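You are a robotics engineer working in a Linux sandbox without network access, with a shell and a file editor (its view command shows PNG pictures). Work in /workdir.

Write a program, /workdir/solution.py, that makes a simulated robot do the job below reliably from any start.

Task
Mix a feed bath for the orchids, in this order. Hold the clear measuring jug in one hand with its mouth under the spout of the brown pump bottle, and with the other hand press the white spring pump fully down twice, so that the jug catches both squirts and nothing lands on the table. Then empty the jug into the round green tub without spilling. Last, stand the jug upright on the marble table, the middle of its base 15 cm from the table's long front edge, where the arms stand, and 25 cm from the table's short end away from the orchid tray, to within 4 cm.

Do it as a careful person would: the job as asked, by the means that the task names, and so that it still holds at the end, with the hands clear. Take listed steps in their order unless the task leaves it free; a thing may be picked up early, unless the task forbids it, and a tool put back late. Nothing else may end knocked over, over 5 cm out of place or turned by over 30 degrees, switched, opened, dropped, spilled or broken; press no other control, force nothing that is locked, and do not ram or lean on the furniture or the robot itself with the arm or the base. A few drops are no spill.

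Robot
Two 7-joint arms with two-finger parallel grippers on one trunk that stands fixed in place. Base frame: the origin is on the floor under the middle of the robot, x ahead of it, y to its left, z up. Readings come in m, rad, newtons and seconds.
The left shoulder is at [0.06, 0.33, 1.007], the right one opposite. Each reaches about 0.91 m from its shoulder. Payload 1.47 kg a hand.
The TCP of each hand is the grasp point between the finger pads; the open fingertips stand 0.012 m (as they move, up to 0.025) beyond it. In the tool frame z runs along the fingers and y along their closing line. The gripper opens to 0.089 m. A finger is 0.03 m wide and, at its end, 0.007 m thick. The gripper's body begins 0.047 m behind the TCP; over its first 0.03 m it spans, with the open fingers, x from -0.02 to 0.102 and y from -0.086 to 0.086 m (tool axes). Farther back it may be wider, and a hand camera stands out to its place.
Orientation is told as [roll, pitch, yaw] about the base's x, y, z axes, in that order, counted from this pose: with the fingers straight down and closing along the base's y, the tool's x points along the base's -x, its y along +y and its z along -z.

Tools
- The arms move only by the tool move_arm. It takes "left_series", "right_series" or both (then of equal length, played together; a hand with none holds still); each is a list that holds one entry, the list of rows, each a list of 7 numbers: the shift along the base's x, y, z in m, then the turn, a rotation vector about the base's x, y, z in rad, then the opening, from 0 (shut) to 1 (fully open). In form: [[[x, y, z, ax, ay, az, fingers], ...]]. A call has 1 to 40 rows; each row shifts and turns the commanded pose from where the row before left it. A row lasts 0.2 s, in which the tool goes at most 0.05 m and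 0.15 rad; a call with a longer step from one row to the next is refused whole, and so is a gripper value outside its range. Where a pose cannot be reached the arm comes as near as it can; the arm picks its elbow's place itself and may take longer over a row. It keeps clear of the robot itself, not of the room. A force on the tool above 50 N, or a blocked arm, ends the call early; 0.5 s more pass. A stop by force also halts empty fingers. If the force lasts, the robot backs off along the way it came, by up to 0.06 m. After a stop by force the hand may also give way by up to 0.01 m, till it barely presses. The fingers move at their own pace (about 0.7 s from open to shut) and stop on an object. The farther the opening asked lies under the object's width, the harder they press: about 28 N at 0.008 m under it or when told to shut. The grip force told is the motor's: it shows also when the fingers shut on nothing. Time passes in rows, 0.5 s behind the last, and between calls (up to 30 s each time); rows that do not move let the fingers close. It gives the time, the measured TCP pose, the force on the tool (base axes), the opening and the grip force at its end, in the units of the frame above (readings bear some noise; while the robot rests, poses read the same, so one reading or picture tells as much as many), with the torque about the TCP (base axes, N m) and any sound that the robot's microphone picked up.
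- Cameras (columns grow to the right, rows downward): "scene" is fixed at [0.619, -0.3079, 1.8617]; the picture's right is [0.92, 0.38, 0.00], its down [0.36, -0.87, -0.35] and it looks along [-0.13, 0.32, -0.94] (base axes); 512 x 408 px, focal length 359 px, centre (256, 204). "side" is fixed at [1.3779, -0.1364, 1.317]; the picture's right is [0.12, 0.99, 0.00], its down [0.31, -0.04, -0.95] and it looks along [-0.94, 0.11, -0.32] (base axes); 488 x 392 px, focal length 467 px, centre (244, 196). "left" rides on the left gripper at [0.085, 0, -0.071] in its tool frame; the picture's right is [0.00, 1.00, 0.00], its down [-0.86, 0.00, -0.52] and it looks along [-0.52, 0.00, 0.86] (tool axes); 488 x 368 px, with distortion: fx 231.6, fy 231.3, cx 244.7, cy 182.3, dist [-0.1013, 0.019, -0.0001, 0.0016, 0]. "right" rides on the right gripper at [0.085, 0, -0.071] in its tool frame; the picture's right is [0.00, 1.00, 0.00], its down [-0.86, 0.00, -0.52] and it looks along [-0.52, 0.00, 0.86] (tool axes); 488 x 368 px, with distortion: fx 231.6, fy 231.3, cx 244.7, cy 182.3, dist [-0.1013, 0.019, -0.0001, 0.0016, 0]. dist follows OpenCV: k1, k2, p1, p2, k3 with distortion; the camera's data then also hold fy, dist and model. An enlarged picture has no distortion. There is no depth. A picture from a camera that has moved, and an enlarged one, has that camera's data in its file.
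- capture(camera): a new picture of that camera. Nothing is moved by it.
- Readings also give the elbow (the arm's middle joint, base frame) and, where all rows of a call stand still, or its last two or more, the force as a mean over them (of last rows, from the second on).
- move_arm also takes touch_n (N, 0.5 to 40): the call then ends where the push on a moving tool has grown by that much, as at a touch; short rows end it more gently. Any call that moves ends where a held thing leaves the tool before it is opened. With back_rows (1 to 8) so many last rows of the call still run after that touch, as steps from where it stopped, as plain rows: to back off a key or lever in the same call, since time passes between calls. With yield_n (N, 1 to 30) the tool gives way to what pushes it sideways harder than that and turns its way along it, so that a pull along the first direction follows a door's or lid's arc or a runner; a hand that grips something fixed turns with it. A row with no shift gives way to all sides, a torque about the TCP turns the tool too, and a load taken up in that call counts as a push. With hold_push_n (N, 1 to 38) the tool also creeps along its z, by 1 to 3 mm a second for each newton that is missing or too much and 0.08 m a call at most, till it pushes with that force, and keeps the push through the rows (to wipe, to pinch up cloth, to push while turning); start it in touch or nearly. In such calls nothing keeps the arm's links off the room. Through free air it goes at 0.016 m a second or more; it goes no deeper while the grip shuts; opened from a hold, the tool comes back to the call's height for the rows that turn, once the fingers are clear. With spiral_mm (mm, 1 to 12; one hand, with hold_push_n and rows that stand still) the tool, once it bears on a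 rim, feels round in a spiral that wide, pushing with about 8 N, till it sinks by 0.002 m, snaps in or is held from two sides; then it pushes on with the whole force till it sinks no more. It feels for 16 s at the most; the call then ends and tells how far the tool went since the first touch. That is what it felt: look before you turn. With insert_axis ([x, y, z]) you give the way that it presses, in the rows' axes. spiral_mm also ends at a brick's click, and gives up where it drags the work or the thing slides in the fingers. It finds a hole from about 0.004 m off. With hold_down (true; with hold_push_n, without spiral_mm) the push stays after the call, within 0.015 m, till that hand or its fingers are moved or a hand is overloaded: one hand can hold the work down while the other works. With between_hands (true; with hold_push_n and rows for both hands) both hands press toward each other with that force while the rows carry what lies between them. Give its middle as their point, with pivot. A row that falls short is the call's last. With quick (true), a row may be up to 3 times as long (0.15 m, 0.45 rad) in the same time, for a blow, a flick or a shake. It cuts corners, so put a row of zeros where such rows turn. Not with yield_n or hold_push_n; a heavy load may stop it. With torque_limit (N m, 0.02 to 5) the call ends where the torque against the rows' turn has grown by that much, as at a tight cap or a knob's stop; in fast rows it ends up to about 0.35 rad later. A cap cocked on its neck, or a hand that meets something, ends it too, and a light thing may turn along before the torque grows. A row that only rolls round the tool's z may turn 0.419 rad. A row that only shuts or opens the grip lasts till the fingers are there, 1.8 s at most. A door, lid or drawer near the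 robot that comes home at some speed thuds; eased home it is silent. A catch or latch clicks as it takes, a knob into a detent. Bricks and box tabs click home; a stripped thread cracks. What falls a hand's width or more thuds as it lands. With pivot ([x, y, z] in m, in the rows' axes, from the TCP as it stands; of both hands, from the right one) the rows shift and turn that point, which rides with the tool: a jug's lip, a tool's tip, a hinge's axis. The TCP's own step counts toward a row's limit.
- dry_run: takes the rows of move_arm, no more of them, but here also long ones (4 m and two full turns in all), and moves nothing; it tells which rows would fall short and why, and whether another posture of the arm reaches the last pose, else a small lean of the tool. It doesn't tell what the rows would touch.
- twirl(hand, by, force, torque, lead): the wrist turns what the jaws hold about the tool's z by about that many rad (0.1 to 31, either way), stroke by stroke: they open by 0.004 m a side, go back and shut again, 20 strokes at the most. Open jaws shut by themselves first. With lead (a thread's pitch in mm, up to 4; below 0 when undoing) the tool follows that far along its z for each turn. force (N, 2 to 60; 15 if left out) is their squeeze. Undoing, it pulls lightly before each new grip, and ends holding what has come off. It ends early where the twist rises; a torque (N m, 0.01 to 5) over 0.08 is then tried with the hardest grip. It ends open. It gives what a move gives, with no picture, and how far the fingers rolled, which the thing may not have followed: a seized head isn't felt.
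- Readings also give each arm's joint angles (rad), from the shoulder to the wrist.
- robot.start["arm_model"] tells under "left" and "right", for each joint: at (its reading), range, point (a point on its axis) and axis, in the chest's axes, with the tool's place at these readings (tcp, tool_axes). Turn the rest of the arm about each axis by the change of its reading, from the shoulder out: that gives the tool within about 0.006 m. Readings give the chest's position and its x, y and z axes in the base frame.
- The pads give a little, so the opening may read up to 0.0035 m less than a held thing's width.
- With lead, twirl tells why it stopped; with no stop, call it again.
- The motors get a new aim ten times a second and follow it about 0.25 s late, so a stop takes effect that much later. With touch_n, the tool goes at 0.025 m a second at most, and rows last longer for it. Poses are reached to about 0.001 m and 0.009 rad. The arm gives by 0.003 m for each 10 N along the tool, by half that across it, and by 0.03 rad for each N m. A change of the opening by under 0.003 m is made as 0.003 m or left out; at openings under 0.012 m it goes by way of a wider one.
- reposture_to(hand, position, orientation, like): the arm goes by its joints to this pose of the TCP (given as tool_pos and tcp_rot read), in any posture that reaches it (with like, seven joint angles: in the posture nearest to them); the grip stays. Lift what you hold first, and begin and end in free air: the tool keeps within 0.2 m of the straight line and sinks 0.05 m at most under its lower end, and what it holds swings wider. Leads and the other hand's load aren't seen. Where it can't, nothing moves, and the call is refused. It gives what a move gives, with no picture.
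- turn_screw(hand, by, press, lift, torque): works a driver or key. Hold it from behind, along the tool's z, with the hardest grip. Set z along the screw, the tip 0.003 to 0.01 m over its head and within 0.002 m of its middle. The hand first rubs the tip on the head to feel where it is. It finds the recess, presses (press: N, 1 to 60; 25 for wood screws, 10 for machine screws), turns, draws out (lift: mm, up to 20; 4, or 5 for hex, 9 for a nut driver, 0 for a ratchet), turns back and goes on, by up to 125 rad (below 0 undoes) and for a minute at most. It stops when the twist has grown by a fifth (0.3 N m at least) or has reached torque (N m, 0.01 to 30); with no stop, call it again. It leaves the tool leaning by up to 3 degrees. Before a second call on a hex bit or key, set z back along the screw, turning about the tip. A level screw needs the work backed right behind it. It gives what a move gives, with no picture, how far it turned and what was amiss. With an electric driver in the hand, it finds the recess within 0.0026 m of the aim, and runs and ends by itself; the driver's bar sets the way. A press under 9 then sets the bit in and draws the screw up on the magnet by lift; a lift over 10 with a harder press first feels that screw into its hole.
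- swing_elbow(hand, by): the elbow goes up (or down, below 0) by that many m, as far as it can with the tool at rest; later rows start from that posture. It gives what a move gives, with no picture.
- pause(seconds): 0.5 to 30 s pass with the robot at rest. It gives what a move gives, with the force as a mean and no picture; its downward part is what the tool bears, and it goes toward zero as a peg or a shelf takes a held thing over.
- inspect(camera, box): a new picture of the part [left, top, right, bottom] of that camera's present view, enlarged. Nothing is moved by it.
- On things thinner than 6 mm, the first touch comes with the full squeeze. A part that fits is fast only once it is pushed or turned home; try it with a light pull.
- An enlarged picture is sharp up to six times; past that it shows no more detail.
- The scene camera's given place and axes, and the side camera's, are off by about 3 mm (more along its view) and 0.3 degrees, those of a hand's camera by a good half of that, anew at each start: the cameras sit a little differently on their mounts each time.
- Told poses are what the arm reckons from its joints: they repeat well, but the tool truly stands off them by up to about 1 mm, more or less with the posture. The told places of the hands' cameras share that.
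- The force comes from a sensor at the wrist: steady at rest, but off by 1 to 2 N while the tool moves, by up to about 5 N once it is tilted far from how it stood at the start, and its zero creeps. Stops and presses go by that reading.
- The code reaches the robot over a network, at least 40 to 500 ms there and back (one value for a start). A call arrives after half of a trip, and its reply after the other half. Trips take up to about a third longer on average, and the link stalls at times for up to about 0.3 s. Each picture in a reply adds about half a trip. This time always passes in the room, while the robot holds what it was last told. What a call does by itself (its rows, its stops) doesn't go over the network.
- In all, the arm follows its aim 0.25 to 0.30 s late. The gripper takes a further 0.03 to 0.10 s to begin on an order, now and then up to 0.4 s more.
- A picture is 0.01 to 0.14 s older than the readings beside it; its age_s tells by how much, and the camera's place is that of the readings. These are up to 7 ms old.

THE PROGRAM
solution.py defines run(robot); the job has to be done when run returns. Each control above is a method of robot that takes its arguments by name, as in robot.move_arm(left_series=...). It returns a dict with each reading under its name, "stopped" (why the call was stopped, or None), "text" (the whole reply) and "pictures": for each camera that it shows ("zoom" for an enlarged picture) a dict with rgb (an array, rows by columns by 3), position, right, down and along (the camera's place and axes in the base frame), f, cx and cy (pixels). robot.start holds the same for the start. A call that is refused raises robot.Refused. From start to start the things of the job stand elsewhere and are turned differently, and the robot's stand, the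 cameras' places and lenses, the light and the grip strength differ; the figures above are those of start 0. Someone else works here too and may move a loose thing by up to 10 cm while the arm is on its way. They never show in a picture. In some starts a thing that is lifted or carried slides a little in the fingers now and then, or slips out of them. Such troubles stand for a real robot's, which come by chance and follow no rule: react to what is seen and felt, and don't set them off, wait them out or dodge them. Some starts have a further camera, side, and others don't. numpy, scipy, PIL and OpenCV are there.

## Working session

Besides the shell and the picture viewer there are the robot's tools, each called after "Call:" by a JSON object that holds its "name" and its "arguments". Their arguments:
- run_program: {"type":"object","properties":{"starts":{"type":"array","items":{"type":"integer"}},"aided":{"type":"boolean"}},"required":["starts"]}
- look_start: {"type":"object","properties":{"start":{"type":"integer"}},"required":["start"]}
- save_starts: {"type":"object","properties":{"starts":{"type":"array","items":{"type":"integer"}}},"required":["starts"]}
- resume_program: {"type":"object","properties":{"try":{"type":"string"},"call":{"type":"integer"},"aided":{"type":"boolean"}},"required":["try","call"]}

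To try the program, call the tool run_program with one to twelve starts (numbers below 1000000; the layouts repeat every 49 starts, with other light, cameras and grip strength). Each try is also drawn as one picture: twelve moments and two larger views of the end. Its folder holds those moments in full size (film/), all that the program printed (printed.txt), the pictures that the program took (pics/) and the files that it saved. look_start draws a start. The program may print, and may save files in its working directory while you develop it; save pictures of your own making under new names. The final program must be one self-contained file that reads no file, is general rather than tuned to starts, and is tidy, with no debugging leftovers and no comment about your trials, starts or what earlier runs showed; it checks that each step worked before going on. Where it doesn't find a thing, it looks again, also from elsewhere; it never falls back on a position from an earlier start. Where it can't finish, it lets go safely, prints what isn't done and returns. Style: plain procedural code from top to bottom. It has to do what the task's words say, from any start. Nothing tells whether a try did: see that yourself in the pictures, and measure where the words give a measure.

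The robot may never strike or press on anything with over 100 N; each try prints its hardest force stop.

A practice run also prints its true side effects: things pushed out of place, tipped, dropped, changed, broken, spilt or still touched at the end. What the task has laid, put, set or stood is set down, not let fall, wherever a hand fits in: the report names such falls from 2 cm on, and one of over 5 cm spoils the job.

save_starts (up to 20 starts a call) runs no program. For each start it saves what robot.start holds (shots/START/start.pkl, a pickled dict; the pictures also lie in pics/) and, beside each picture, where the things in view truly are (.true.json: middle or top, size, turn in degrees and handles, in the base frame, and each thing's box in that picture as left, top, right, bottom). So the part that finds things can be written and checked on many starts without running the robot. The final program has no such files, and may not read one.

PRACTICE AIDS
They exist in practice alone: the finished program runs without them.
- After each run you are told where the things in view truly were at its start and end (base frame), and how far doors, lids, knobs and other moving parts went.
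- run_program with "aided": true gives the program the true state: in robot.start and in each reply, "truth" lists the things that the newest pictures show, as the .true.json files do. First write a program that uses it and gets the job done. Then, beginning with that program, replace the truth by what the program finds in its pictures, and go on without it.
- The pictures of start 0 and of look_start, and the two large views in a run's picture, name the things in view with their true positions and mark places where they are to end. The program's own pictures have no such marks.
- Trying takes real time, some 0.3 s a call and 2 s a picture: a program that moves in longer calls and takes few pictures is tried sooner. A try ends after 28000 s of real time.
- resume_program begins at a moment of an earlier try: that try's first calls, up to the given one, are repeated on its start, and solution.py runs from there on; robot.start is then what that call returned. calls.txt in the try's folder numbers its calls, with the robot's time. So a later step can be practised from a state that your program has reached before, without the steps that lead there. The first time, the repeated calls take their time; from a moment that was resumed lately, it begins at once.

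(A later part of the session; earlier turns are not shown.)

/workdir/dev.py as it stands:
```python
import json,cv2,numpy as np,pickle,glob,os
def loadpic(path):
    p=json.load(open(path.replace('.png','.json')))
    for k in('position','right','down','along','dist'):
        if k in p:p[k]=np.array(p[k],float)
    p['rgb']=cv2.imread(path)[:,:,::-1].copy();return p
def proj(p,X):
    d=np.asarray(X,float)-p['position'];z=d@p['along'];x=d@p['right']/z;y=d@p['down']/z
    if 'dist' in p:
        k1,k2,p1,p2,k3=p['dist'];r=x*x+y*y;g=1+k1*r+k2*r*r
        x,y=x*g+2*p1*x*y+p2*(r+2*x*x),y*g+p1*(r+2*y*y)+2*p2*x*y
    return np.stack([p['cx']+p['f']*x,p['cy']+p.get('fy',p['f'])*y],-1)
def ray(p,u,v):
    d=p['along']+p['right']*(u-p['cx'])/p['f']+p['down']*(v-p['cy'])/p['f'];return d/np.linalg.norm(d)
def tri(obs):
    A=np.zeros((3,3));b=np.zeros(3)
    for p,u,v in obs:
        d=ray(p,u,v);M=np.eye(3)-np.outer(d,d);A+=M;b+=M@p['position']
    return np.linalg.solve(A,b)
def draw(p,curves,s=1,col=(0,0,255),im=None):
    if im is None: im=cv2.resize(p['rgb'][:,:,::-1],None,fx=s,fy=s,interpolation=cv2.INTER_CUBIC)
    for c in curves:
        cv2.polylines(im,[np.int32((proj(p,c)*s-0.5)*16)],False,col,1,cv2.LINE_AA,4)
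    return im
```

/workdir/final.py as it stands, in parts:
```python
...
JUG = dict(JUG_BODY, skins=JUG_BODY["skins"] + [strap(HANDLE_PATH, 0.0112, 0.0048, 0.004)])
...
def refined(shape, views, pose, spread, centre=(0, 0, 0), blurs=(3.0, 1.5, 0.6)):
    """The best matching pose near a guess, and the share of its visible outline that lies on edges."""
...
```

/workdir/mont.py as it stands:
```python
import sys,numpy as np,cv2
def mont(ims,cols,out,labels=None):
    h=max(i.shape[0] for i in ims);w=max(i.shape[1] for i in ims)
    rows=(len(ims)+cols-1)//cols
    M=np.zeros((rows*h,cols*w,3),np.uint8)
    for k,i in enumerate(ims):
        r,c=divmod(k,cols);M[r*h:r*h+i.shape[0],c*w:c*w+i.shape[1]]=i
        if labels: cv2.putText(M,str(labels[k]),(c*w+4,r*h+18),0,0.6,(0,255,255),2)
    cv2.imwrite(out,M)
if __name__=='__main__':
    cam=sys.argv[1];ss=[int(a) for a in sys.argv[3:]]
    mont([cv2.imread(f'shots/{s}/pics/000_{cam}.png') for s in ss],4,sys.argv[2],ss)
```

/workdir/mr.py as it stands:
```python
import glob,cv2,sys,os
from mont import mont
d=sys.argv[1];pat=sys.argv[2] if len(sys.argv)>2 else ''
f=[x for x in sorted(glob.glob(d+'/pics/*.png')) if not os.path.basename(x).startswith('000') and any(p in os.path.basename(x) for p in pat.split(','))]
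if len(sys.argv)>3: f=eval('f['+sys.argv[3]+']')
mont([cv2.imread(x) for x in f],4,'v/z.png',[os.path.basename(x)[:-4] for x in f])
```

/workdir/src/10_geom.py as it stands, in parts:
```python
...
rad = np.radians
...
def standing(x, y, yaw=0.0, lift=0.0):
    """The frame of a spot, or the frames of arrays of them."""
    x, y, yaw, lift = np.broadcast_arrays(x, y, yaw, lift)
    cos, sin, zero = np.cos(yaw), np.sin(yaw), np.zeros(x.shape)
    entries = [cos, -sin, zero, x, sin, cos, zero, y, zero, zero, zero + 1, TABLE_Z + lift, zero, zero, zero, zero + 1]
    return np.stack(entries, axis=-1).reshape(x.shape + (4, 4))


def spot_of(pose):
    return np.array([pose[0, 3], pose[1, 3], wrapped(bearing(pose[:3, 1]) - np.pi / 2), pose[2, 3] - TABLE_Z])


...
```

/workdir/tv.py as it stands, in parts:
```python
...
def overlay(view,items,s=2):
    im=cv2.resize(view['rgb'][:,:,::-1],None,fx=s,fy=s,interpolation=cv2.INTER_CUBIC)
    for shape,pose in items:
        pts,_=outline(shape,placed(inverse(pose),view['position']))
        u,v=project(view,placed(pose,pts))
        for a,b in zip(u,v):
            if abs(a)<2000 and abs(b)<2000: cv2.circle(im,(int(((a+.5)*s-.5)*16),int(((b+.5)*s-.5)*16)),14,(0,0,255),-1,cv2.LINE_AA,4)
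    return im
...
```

```bash
cd /workdir; python mr.py runs/011_start34 '' '19:31'; sed -n 126,150p runs/011_start34/log.txt | cut -c1-160 | sed 's/  */ /g'; grep -E "hold |again|find|SETBACK|plan_turn|table" runs/011_start0/log.txt | cut -c1-170 | head -50
```

```text
[116 t=179.3] carry [ 0.5 0.051 -1.714 0.018]
[117 t=186.9] move l [0.4726, -0.0428, 0.8924] q [ 2.21 1. -1.21 2.32 1.08 -0.06 0.18] F [0.0, 0.1, -4.6] T [-0.38, 0.05, 0.0] w 0.0101 28.1
[117 t=186.9] stand_jug
[118 t=189.6] move l [0.4727, -0.0426, 0.8764] q [ 2.17 0.99 -1.14 2.31 1.09 -0.11 0.18] F [0.0, 0.2, -3.5] T [-0.32, 0.09, 0.03] w 0.0101 28.0 stopped in
[119 t=190.9] move l [0.4732, -0.0417, 0.8767] q [ 2.17 0.99 -1.14 2.31 1.09 -0.11 0.18] F [-0.9, -0.8, -0.9] T [0.0, -0.1, 0.1] w 0.0203 0.1
[119 t=190.9] withdraw left
[120 t=193.5] move l [0.4061, -0.0358, 0.9196] q [ 2.56 0.96 -1.46 2.55 0.5 0.03 0.74] F [0.2, -0.1, -0.7] T [0.0, -0.05, 0.04] w 0.0203 0.1
[121 t=197.6] move l [0.4054, -0.0365, 1.1499] q [ 2.91 0.45 -2.34 2.68 -0.42 -0.84 0.6 ] F [-0.2, -0.1, -0.4] T [-0.06, 0.0, 0.06] w 0.0203 0.1
[121 t=197.6] withdraw left
[121 t=197.6] withdraw right
[121 t=197.6] survey
[122 t=199.0] move l [0.4054, -0.0365, 1.15] q [ 2.91 0.45 -2.34 2.68 -0.42 -0.84 0.6 ] F [-0.2, -0.4, -0.5] T [-0.07, -0.01, 0.09] w 0.0883 0.0
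[123 t=203.3] repo l [0.4, 0.24, 1.2098] q [ 0.27 -0.86 0.04 2.3 -0.11 1.06 0.23] F [0.2, 0.2, -0.6] T [-0.03, -0.04, 0.0] w 0.0883 0.1
[124 t=204.4] move r [0.3601, -0.3, 1.27] q [-0.56 -0.7 -0.12 2.17 1.07 1.78 -1.57] F [0.1, 0.1, 0.1] T [0.02, 0.05, -0.02] w 0.0887 0.1
[125 t=207.2] repo r [0.3998, -0.27, 1.21] q [ 0.19 -0.88 0.03 2.31 -0.09 1.06 0.18] F [-0.2, 0.0, 0.1] T [0.03, 0.0, -0.02] w 0.0887 0.1
[128 t=208.3] table [ 0.382 -0.564 0. 0. ] m=0.46
[128 t=208.3] find jug (0.498,0.055,-99,z0,tilt0) err(0,-3,1) true z0 tilt0.0 m=0.73
[128 t=208.3] find tub (0.468,0.247,-0,z-0,tilt0) err(2,2,-0) true z0 tilt0.0 m=0.78
[128 t=208.3] find bottle (0.632,-0.104,180,z-0,tilt0) err(2,-4,-0) true z0 tilt-0.0 m=0.69
[128 t=208.3] handle_cost 0.5907976008852506
[128 t=208.3] take left 0.027
[129 t=213.7] repo r [0.3797, -0.5005, 1.2399] q [-0.47 -0.61 -0.28 2.02 0.5 1.39 -1.13] F [-0.1, -0.1, 0.2] T [0.01, 0.04, -0.03] w 0.0887 0.0
[130 t=217.2] repo l [0.4048, -0.0315, 1.15] q [ 2.48 -0.99 -1.05 2.59 0.71 -1.18 -1.32] F [-0.2, -0.2, -0.6] T [-0.08, -0.02, 0.07] w 0.0883 0.0
[132 t=218.3] find jug (0.616,-0.074,-17,z0,tilt0) err(119,-132,83) true z0 tilt0.0 m=0.28
[132 t=218.3] SETBACK in has_moved the jug is no longer to be seen where it was
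[7 t=10.6]   table [ 0.475 -0.604 -0.004  0.   ] m=1.00
[7 t=10.6]   find jug (0.727,-0.023,179,z-0,tilt0) err(-2,-2,-0) true z0 tilt0.0 m=0.59
[7 t=10.6]   find tub (0.623,0.270,-0,z0,tilt0) err(-5,-4,-0) true z0 tilt0.0 m=0.85
[7 t=10.6]   find bottle (0.727,-0.150,-176,z0,tilt0) err(-3,-0,4) true z0 tilt-0.0 m=0.61
[7 t=10.6] plan_turn right -50 lean 24 [ 0.648 -0.045 -2.488  0.018]
[11 t=21.5]   again jug (0.727,-0.022,179,z0,tilt0) err(-2,-1,-0) true z0 tilt0.0 m=0.81 
[14 t=25.6]   again jug (0.726,-0.020,179,z-0,tilt0) err(-3,1,0) true z0 tilt0.0 m=0.58 
[17 t=28.1]   again jug (0.727,-0.023,179,z0,tilt0) err(-2,-1,-0) true z0 tilt0.0 m=0.44 
[26 t=39.4] SETBACK in check_hold the jug has slid in the fingers
[26 t=39.4] SETBACK in take the jug has slid in the fingers
[38 t=59.1]   table [ 0.475 -0.604 -0.004  0.   ] m=1.00
[38 t=59.1]   find jug (0.673,-0.005,-173,z0,tilt0) err(-1,-2,1) true z0 tilt0.0 m=0.60
[38 t=59.1]   find tub (0.624,0.272,0,z0,tilt0) err(-4,-2,0) true z0 tilt0.0 m=0.82
[38 t=59.1]   find bottle (0.727,-0.150,-175,z-0,tilt0) err(-3,0,5) true z0 tilt-0.0 m=0.58
[38 t=59.1] plan_turn right -50 lean 13 [ 0.648 -0.045 -2.313  0.018]
[42 t=69.7]   again jug (0.672,-0.005,-174,z0,tilt0) err(-2,-1,0) true z0 tilt0.0 m=0.77 
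[45 t=73.8]   again jug (0.671,-0.003,-173,z0,tilt0) err(-3,-0,1) true z0 tilt0.0 m=0.56 
[48 t=76.3]   again jug (0.669,-0.004,-171,z0,tilt0) err(-5,-1,3) true z0 tilt0.0 m=0.56 
[57 t=87.8] SETBACK in check_hold the jug has slid in the fingers
[57 t=87.8] SETBACK in take the jug has slid in the fingers
[69 t=106.6]   table [ 0.478 -0.604  0.     0.   ] m=1.00
[69 t=106.6]   find jug (0.671,-0.003,-175,z0,tilt0) err(-2,-2,1) true z0 tilt0.0 m=0.60
[69 t=106.6]   find tub (0.624,0.271,0,z0,tilt0) err(-4,-3,0) true z0 tilt0.0 m=0.82
[69 t=106.6]   find bottle (0.727,-0.150,-175,z0,tilt0) err(-3,0,5) true z0 tilt-0.0 m=0.58
[69 t=106.6] plan_turn right -50 lean 13 [ 0.648 -0.044 -2.486  0.018]
[73 t=117.3]   again jug (0.670,-0.003,-176,z-0,tilt0) err(-3,-1,-0) true z0 tilt0.0 m=0.79 
[76 t=120.8]   again jug (0.669,-0.002,-175,z-0,tilt0) err(-4,0,1) true z0 tilt0.0 m=0.56 
[79 t=123.3]   again jug (0.668,-0.002,-173,z-0,tilt0) err(-5,-0,3) true z0 tilt0.0 m=0.56 
[88 t=135.5]   hold jug (0.667,-0.000,-176,z11,tilt0) err(-2,-2,1) true z17 tilt1.0 m=0.66 slide [0.4 3.1 7. ] [ 0.4  0.6 -3. ]
[91 t=140.1]   hold jug (0.649,-0.045,-142,z18,tilt0) err(-1,-3,1) true z25 tilt0.0 m=0.68 slide [-0.4  2.4  7.5] [ 0.4  1.  -2.5]
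[103 t=157.8]   table [ 0.475 -0.604 -0.004  0.   ] m=1.00
[103 t=157.8]   find jug (0.648,-0.042,-144,z0,tilt0) err(-2,-2,-1) true z0 tilt0.0 m=0.59
[103 t=157.8]   find tub (0.625,0.270,-0,z-0,tilt0) err(-3,-4,-0) true z0 tilt0.0 m=0.84
[103 t=157.8]   find bottle (0.726,-0.150,-175,z0,tilt0) err(-4,-0,5) true z0 tilt-0.0 m=0.56
[107 t=168.1]   again jug (0.651,-0.042,-143,z-0,tilt0) err(1,-2,-0) true z0 tilt0.0 m=0.63 
[110 t=173.0]   again jug (0.649,-0.042,-144,z-0,tilt0) err(-1,-2,-1) true z0 tilt0.0 m=0.79 
[113 t=175.6]   again jug (0.650,-0.042,-144,z-0,tilt0) err(-0,-2,-1) true z0 tilt0.0 m=0.76 
[122 t=187.2]   hold jug (0.660,-0.053,-144,z17,tilt4) err(10,-10,-2) true z18 tilt1.0 m=0.73 slide [ 0.4 -7.4  4.8] [ 3.9  1.1 -0.5]
[127 t=191.4]   again bottle (0.727,-0.151,-173,z0,tilt0) err(-3,-1,7) true z0 tilt-0.0 m=0.61 
[127 t=191.4]   hold jug (0.651,-0.045,-143,z19,tilt1) err(1,-1,0) true z18 tilt1.0 m=0.70 slide [-1.7 -4.2  0.7] [0.1 0.6 1. ]
[131 t=196.7]   again bottle (0.728,-0.152,-174,z0,tilt0) err(-2,-2,6) true z0 tilt-0.0 m=0.64 
[131 t=196.7]   hold jug (0.617,-0.165,-141,z14,tilt2) err(2,-5,1) true z15 tilt0.0 m=0.66 slide [-1.4 -6.5  1.3] [2.6 0.3 2.1]
[148 t=223.4]   again bottle (0.729,-0.151,-179,z-0,tilt0) err(-1,-1,1) true z0 tilt-0.0 m=0.65 
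[148 t=223.4]   hold jug (0.615,-0.163,-141,z15,tilt2) err(0,-4,1) true z15 tilt0.0 m=0.66 slide [-1.6 -5.3  0.4] [1.7 0.4 1.8]
[166 t=251.7]   hold jug (0.623,-0.172,-143,z10,tilt5) err(8,-13,-1) true z15 tilt0.0 m=0.71 slide [ 0.2 -8.9  5. ] [ 4.7 -0.1  0.1]
[166 t=251.7]   again tub (0.626,0.270,0,z-0,tilt0) err(-2,-4,0) true z0 tilt0.0 m=0.66 
[172 t=262.4]   hold jug (0.652,0.088,-81,z21,tilt1) err(5,2,-1) true z20 tilt4.0 m=0.71 slide [ 0.8 -7.7  5. ] [3.4 0.8 0.1]
[172 t=262.4]   find tub (0.626,0.273,0,z-0,tilt0) err(-2,-1,0) true z0 tilt0.0 m=0.36
[172 t=262.4] SETBACK in has_moved the tub is no longer to be seen where it was
[172 t=262.4] SETBACK in empty_jug the tub is no longer to be seen where it was
```

View /workdir/v/z.png

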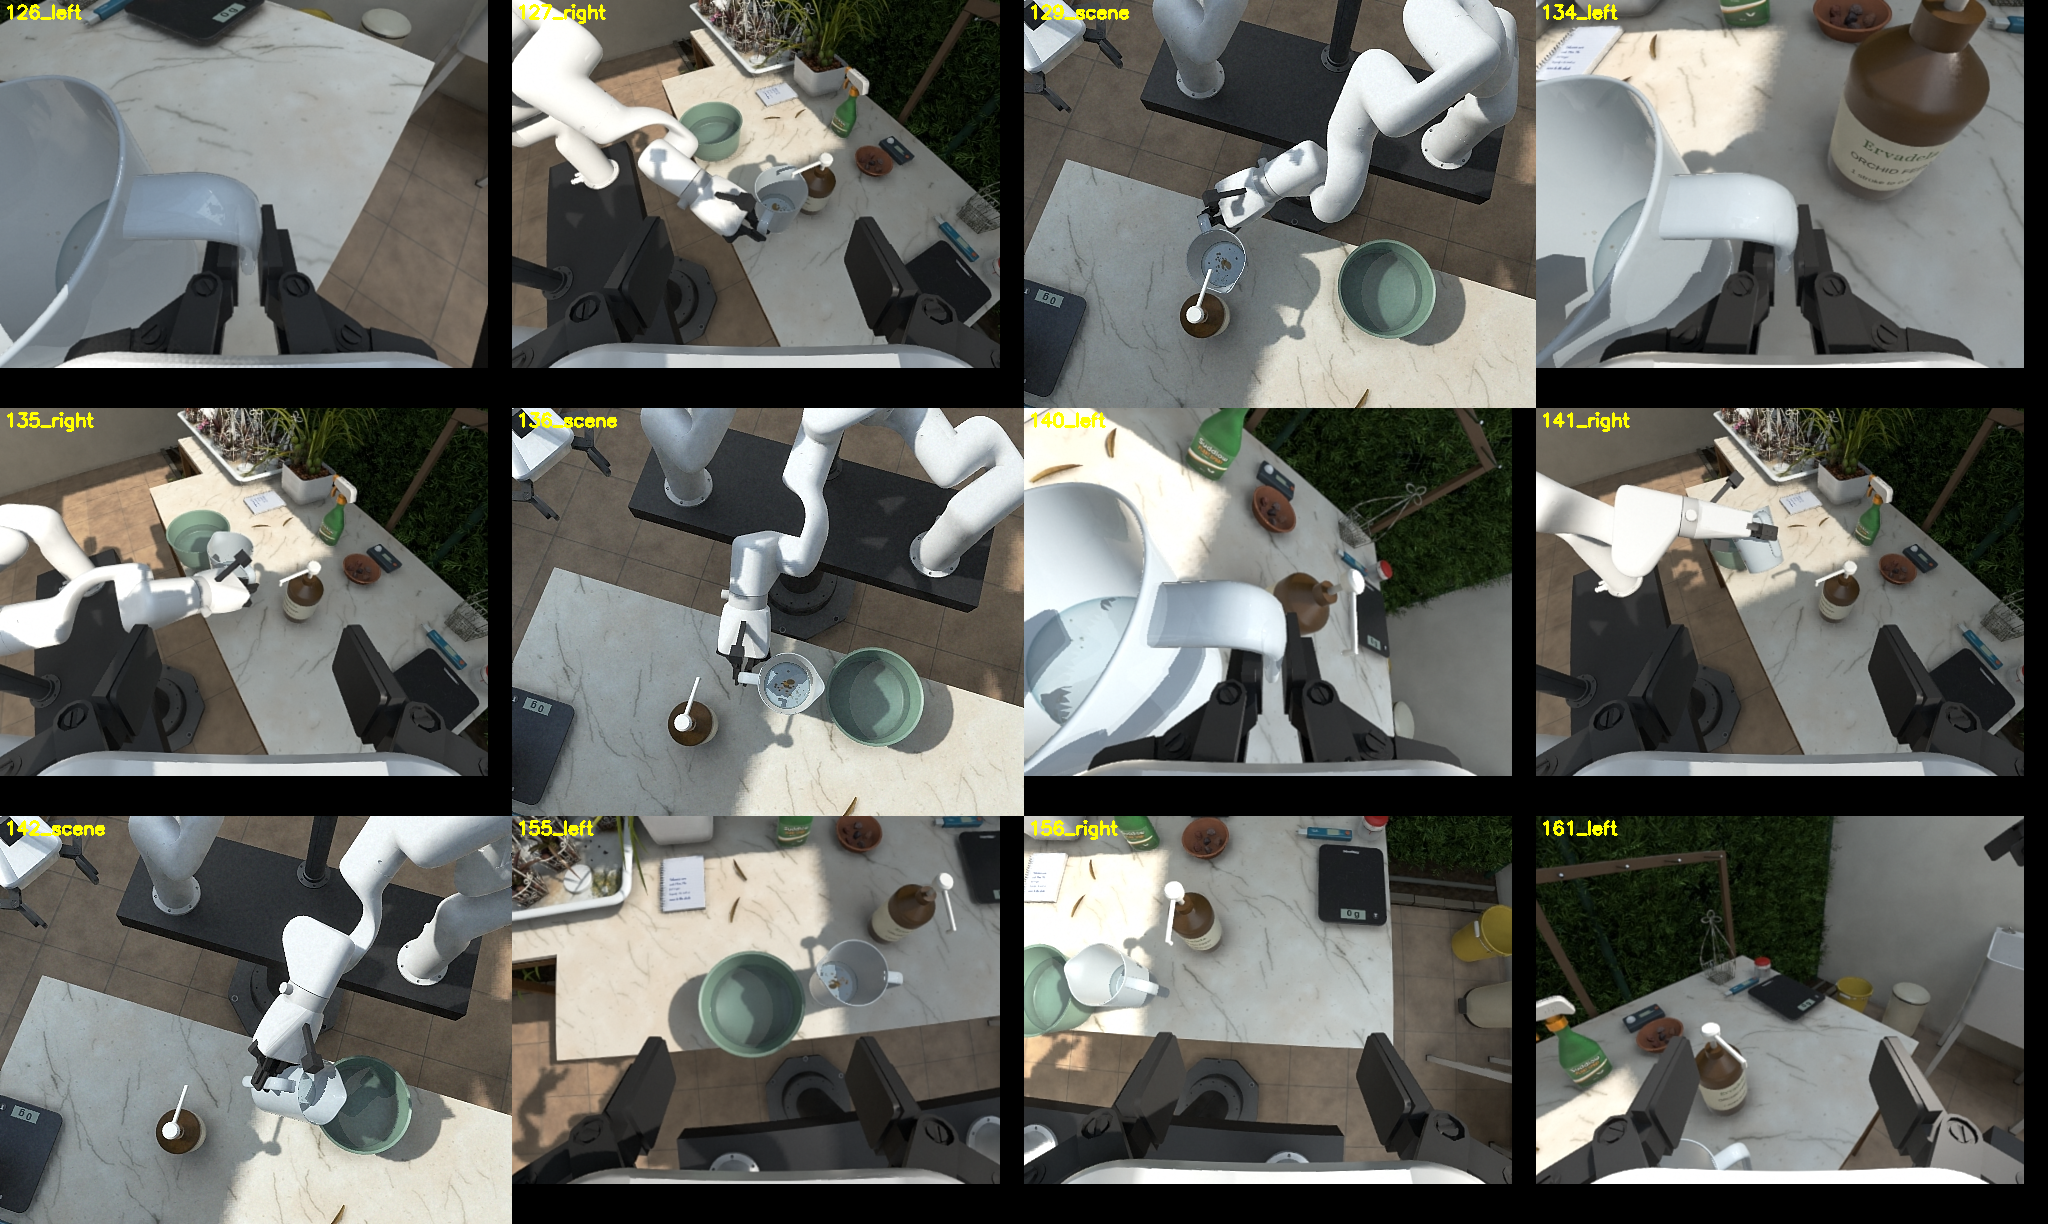

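```bash
cd /workdir; sed -n 12,42p runs/011_start0/log.txt | cut -c1-190 | sed 's/  */ /g'; cat > ov.py <<'E'
exec(open('tv.py').read())
d=sys.argv[1];f=[x for x in sorted(glob.glob(d+'/pics/*.png')) if not os.path.basename(x).startswith('000')]
print([os.path.basename(x)[:-4] for x in f][:40])
E
python mr.py runs/011_start0 'right' '1:14'
```

```text
[7 t=10.6] handle_cost 1.3845102766585988
[7 t=10.6] plan_turn right -50 lean 24 [ 0.648 -0.045 -2.488 0.018]
[7 t=10.6] take right 0.036
[8 t=17.4] repo l [0.3798, 0.4703, 1.2399] q [-0.43 -0.68 -0.24 2.07 0.48 1.36 -1.05] F [-1.2, 0.9, 0.3] T [-0.08, -0.1, -0.02] w 0.0888 0.0
[9 t=20.4] repo r [0.6603, 0.0024, 1.1002] q [ 0.48 0.42 0.03 1.26 -0. 1.04 -0.18] F [-0.2, 0.6, 0.2] T [-0.09, -0.02, -0.05] w 0.0888 0.1
[11 t=21.5] again jug (0.727,-0.022,179,z0,tilt0) err(-2,-1,-0) true z0 tilt0.0 m=0.81 
[12 t=24.5] move r [0.6624, 0.0063, 0.9848] q [ 0.48 0.45 0.04 1.54 -0.01 0.72 -0.18] F [-0.2, 0.5, 0.6] T [-0.09, 0.01, -0.04] w 0.0365 0.0
[14 t=25.6] again jug (0.726,-0.020,179,z-0,tilt0) err(-3,1,0) true z0 tilt0.0 m=0.58 
[15 t=27.0] move r [0.6745, 0.0152, 0.951] q [ 0.48 0.53 0.04 1.51 -0.01 0.67 -0.18] F [-0.7, 0.4, 0.2] T [-0.05, -0.1, -0.04] w 0.0365 0.1
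[17 t=28.1] again jug (0.727,-0.023,179,z0,tilt0) err(-2,-1,-0) true z0 tilt0.0 m=0.44 
[18 t=29.4] force right [-0.33, 0.24, 0.03]
[19 t=31.6] move r [0.6864, 0.0195, 0.9241] q [ 0.48 0.61 0.04 1.48 -0.02 0.64 -0.18] F [-0.3, 0.4, 0.0] T [-0.05, -0.05, -0.04] w 0.0365 0.1
[20 t=32.8] move r [0.6864, 0.0195, 0.9241] q [ 0.48 0.61 0.04 1.48 -0.02 0.64 -0.18] F [-0.3, 0.3, 0.0] T [-0.03, -0.04, -0.03] w 0.0285 0.0
[21 t=34.4] move r [0.6916, 0.0222, 0.9105] q [ 0.49 0.64 0.03 1.45 -0.03 0.62 -0.16] F [-0.7, 0.1, 0.5] T [-0.03, -0.07, -0.03] w 0.0285 0.2
[22 t=35.6] move r [0.6917, 0.0221, 0.9106] q [ 0.48 0.64 0.03 1.45 -0.03 0.62 -0.16] F [-0.3, -0.4, 0.6] T [0.05, 0.02, -0.03] w 0.0072 27.8
[23 t=37.2] move r [0.6912, 0.0214, 0.9291] q [ 0.47 0.62 0.04 1.44 -0.01 0.66 -0.18] F [-0.1, 0.6, -3.7] T [0.1, 0.12, -0.04] w 0.0072 27.9
[24 t=38.3] force right [-0.17, 0.58, -3.92]
[26 t=39.4] SETBACK in check_hold the jug has slid in the fingers
[26 t=39.4] SETBACK in take the jug has slid in the fingers
[26 t=39.4] carry [ 0.678 -0.015 3.112 0.018]
[27 t=42.3] move r [0.6427, 0.0276, 0.9474] q [ 0.41 0.45 0.14 1.67 0.1 0.57 -0.21] F [-0.4, 0.1, -4.0] T [0.12, 0.09, -0.02] w 0.0072 27.9
[27 t=42.3] stand_jug
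[28 t=46.2] move r [0.6432, 0.0283, 0.9204] q [ 0.41 0.49 0.14 1.7 0.09 0.51 -0.22] F [0.0, 0.6, -2.5] T [-0.04, 0.03, -0.02] w 0.0072 27.7 stopped in row 16 (right hand): the force 
[29 t=47.4] move r [0.6422, 0.0283, 0.9211] q [ 0.4 0.48 0.15 1.7 0.11 0.5 -0.22] F [-0.8, 1.9, 1.2] T [-0.02, 0.0, 0.0] w 0.0301 0.8
[29 t=47.4] withdraw right
[30 t=49.4] move r [0.617, 0.0021, 0.9922] q [ 0.37 0.29 0.16 1.78 0.13 0.63 -0.24] F [0.1, 0.5, 0.2] T [-0.07, 0.02, -0.02] w 0.0301 0.1
[31 t=51.0] move r [0.6167, 0.0021, 1.0988] q [ 0.37 0.24 0.16 1.53 0.11 0.92 -0.2 ] F [0.1, 0.2, 0.3] T [-0.04, 0.03, -0.01] w 0.0301 0.0
[31 t=51.0] withdraw left
[31 t=51.0] withdraw right
[31 t=51.0] survey
[32 t=52.8] move r [0.6166, 0.0021, 1.0991] q [ 0.37 0.24 0.16 1.53 0.11 0.92 -0.2 ] F [0.0, 0.1, 0.4] T [-0.03, 0.01, -0.01] w 0.0883 0.1
```

View /workdir/v/z.png

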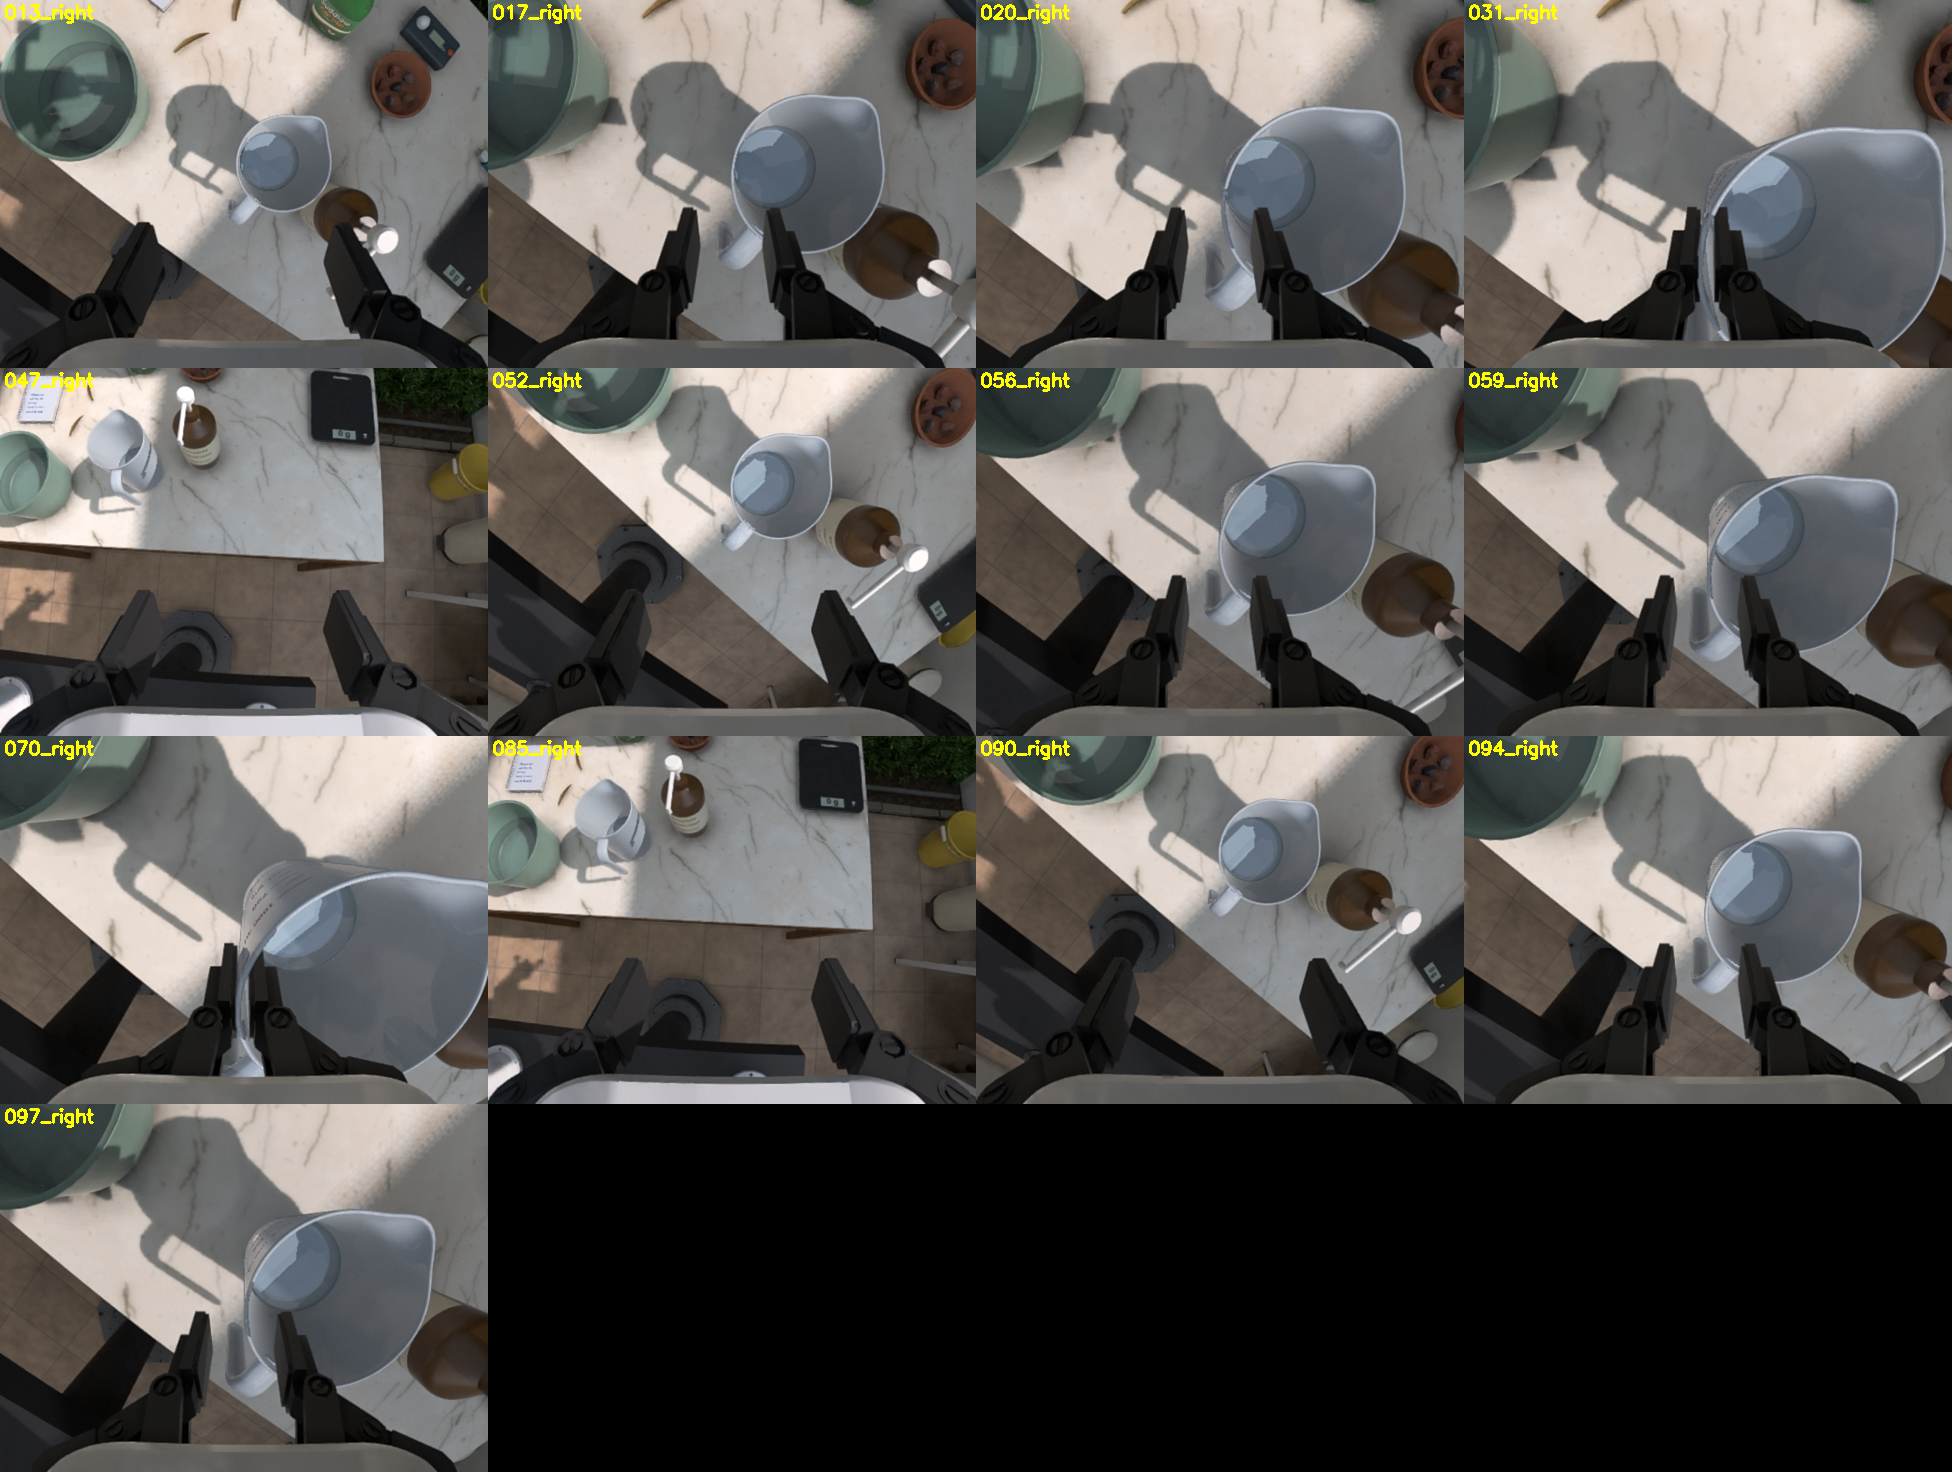

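```bash
cd /workdir; cat > t6.py <<'E'
exec(open('tv.py').read())
ims=[]
for f,p in (('011_start0/pics/013_right',(0.729,-0.021,179)),('011_start0/pics/020_right',(0.729,-0.021,179)),('011_start34/pics/018_left',(0.443,-0.071,-73)),('011_start34/pics/064_left',(0.4605,-0.124,-139))):
    v=loadpic('runs/'+f+'.png');P=standing(p[0],p[1],rad(p[2]))
    P2,m=refined(JUG,[v],P,(0.003,0.003,0,0,0,0.03));print(f,m,spot_of(P2)-spot_of(P))
    ims.append(overlay(v,[(JUG,P2)],2))
mont(ims,2,'v/z.png')
E
python t6.py
```

```text
011_start0/pics/013_right 0.814640704866479 [-0.002 -0.001 -0.003 -0.   ]
011_start0/pics/020_right 0.434965757070988 [-0.002 -0.002 -0.006 -0.   ]
011_start34/pics/018_left 0.7715199664958066 [-0.002 -0.002  0.009  0.   ]
011_start34/pics/064_left 0.7366659033583167 [ 0.    -0.002 -0.014  0.   ]
```

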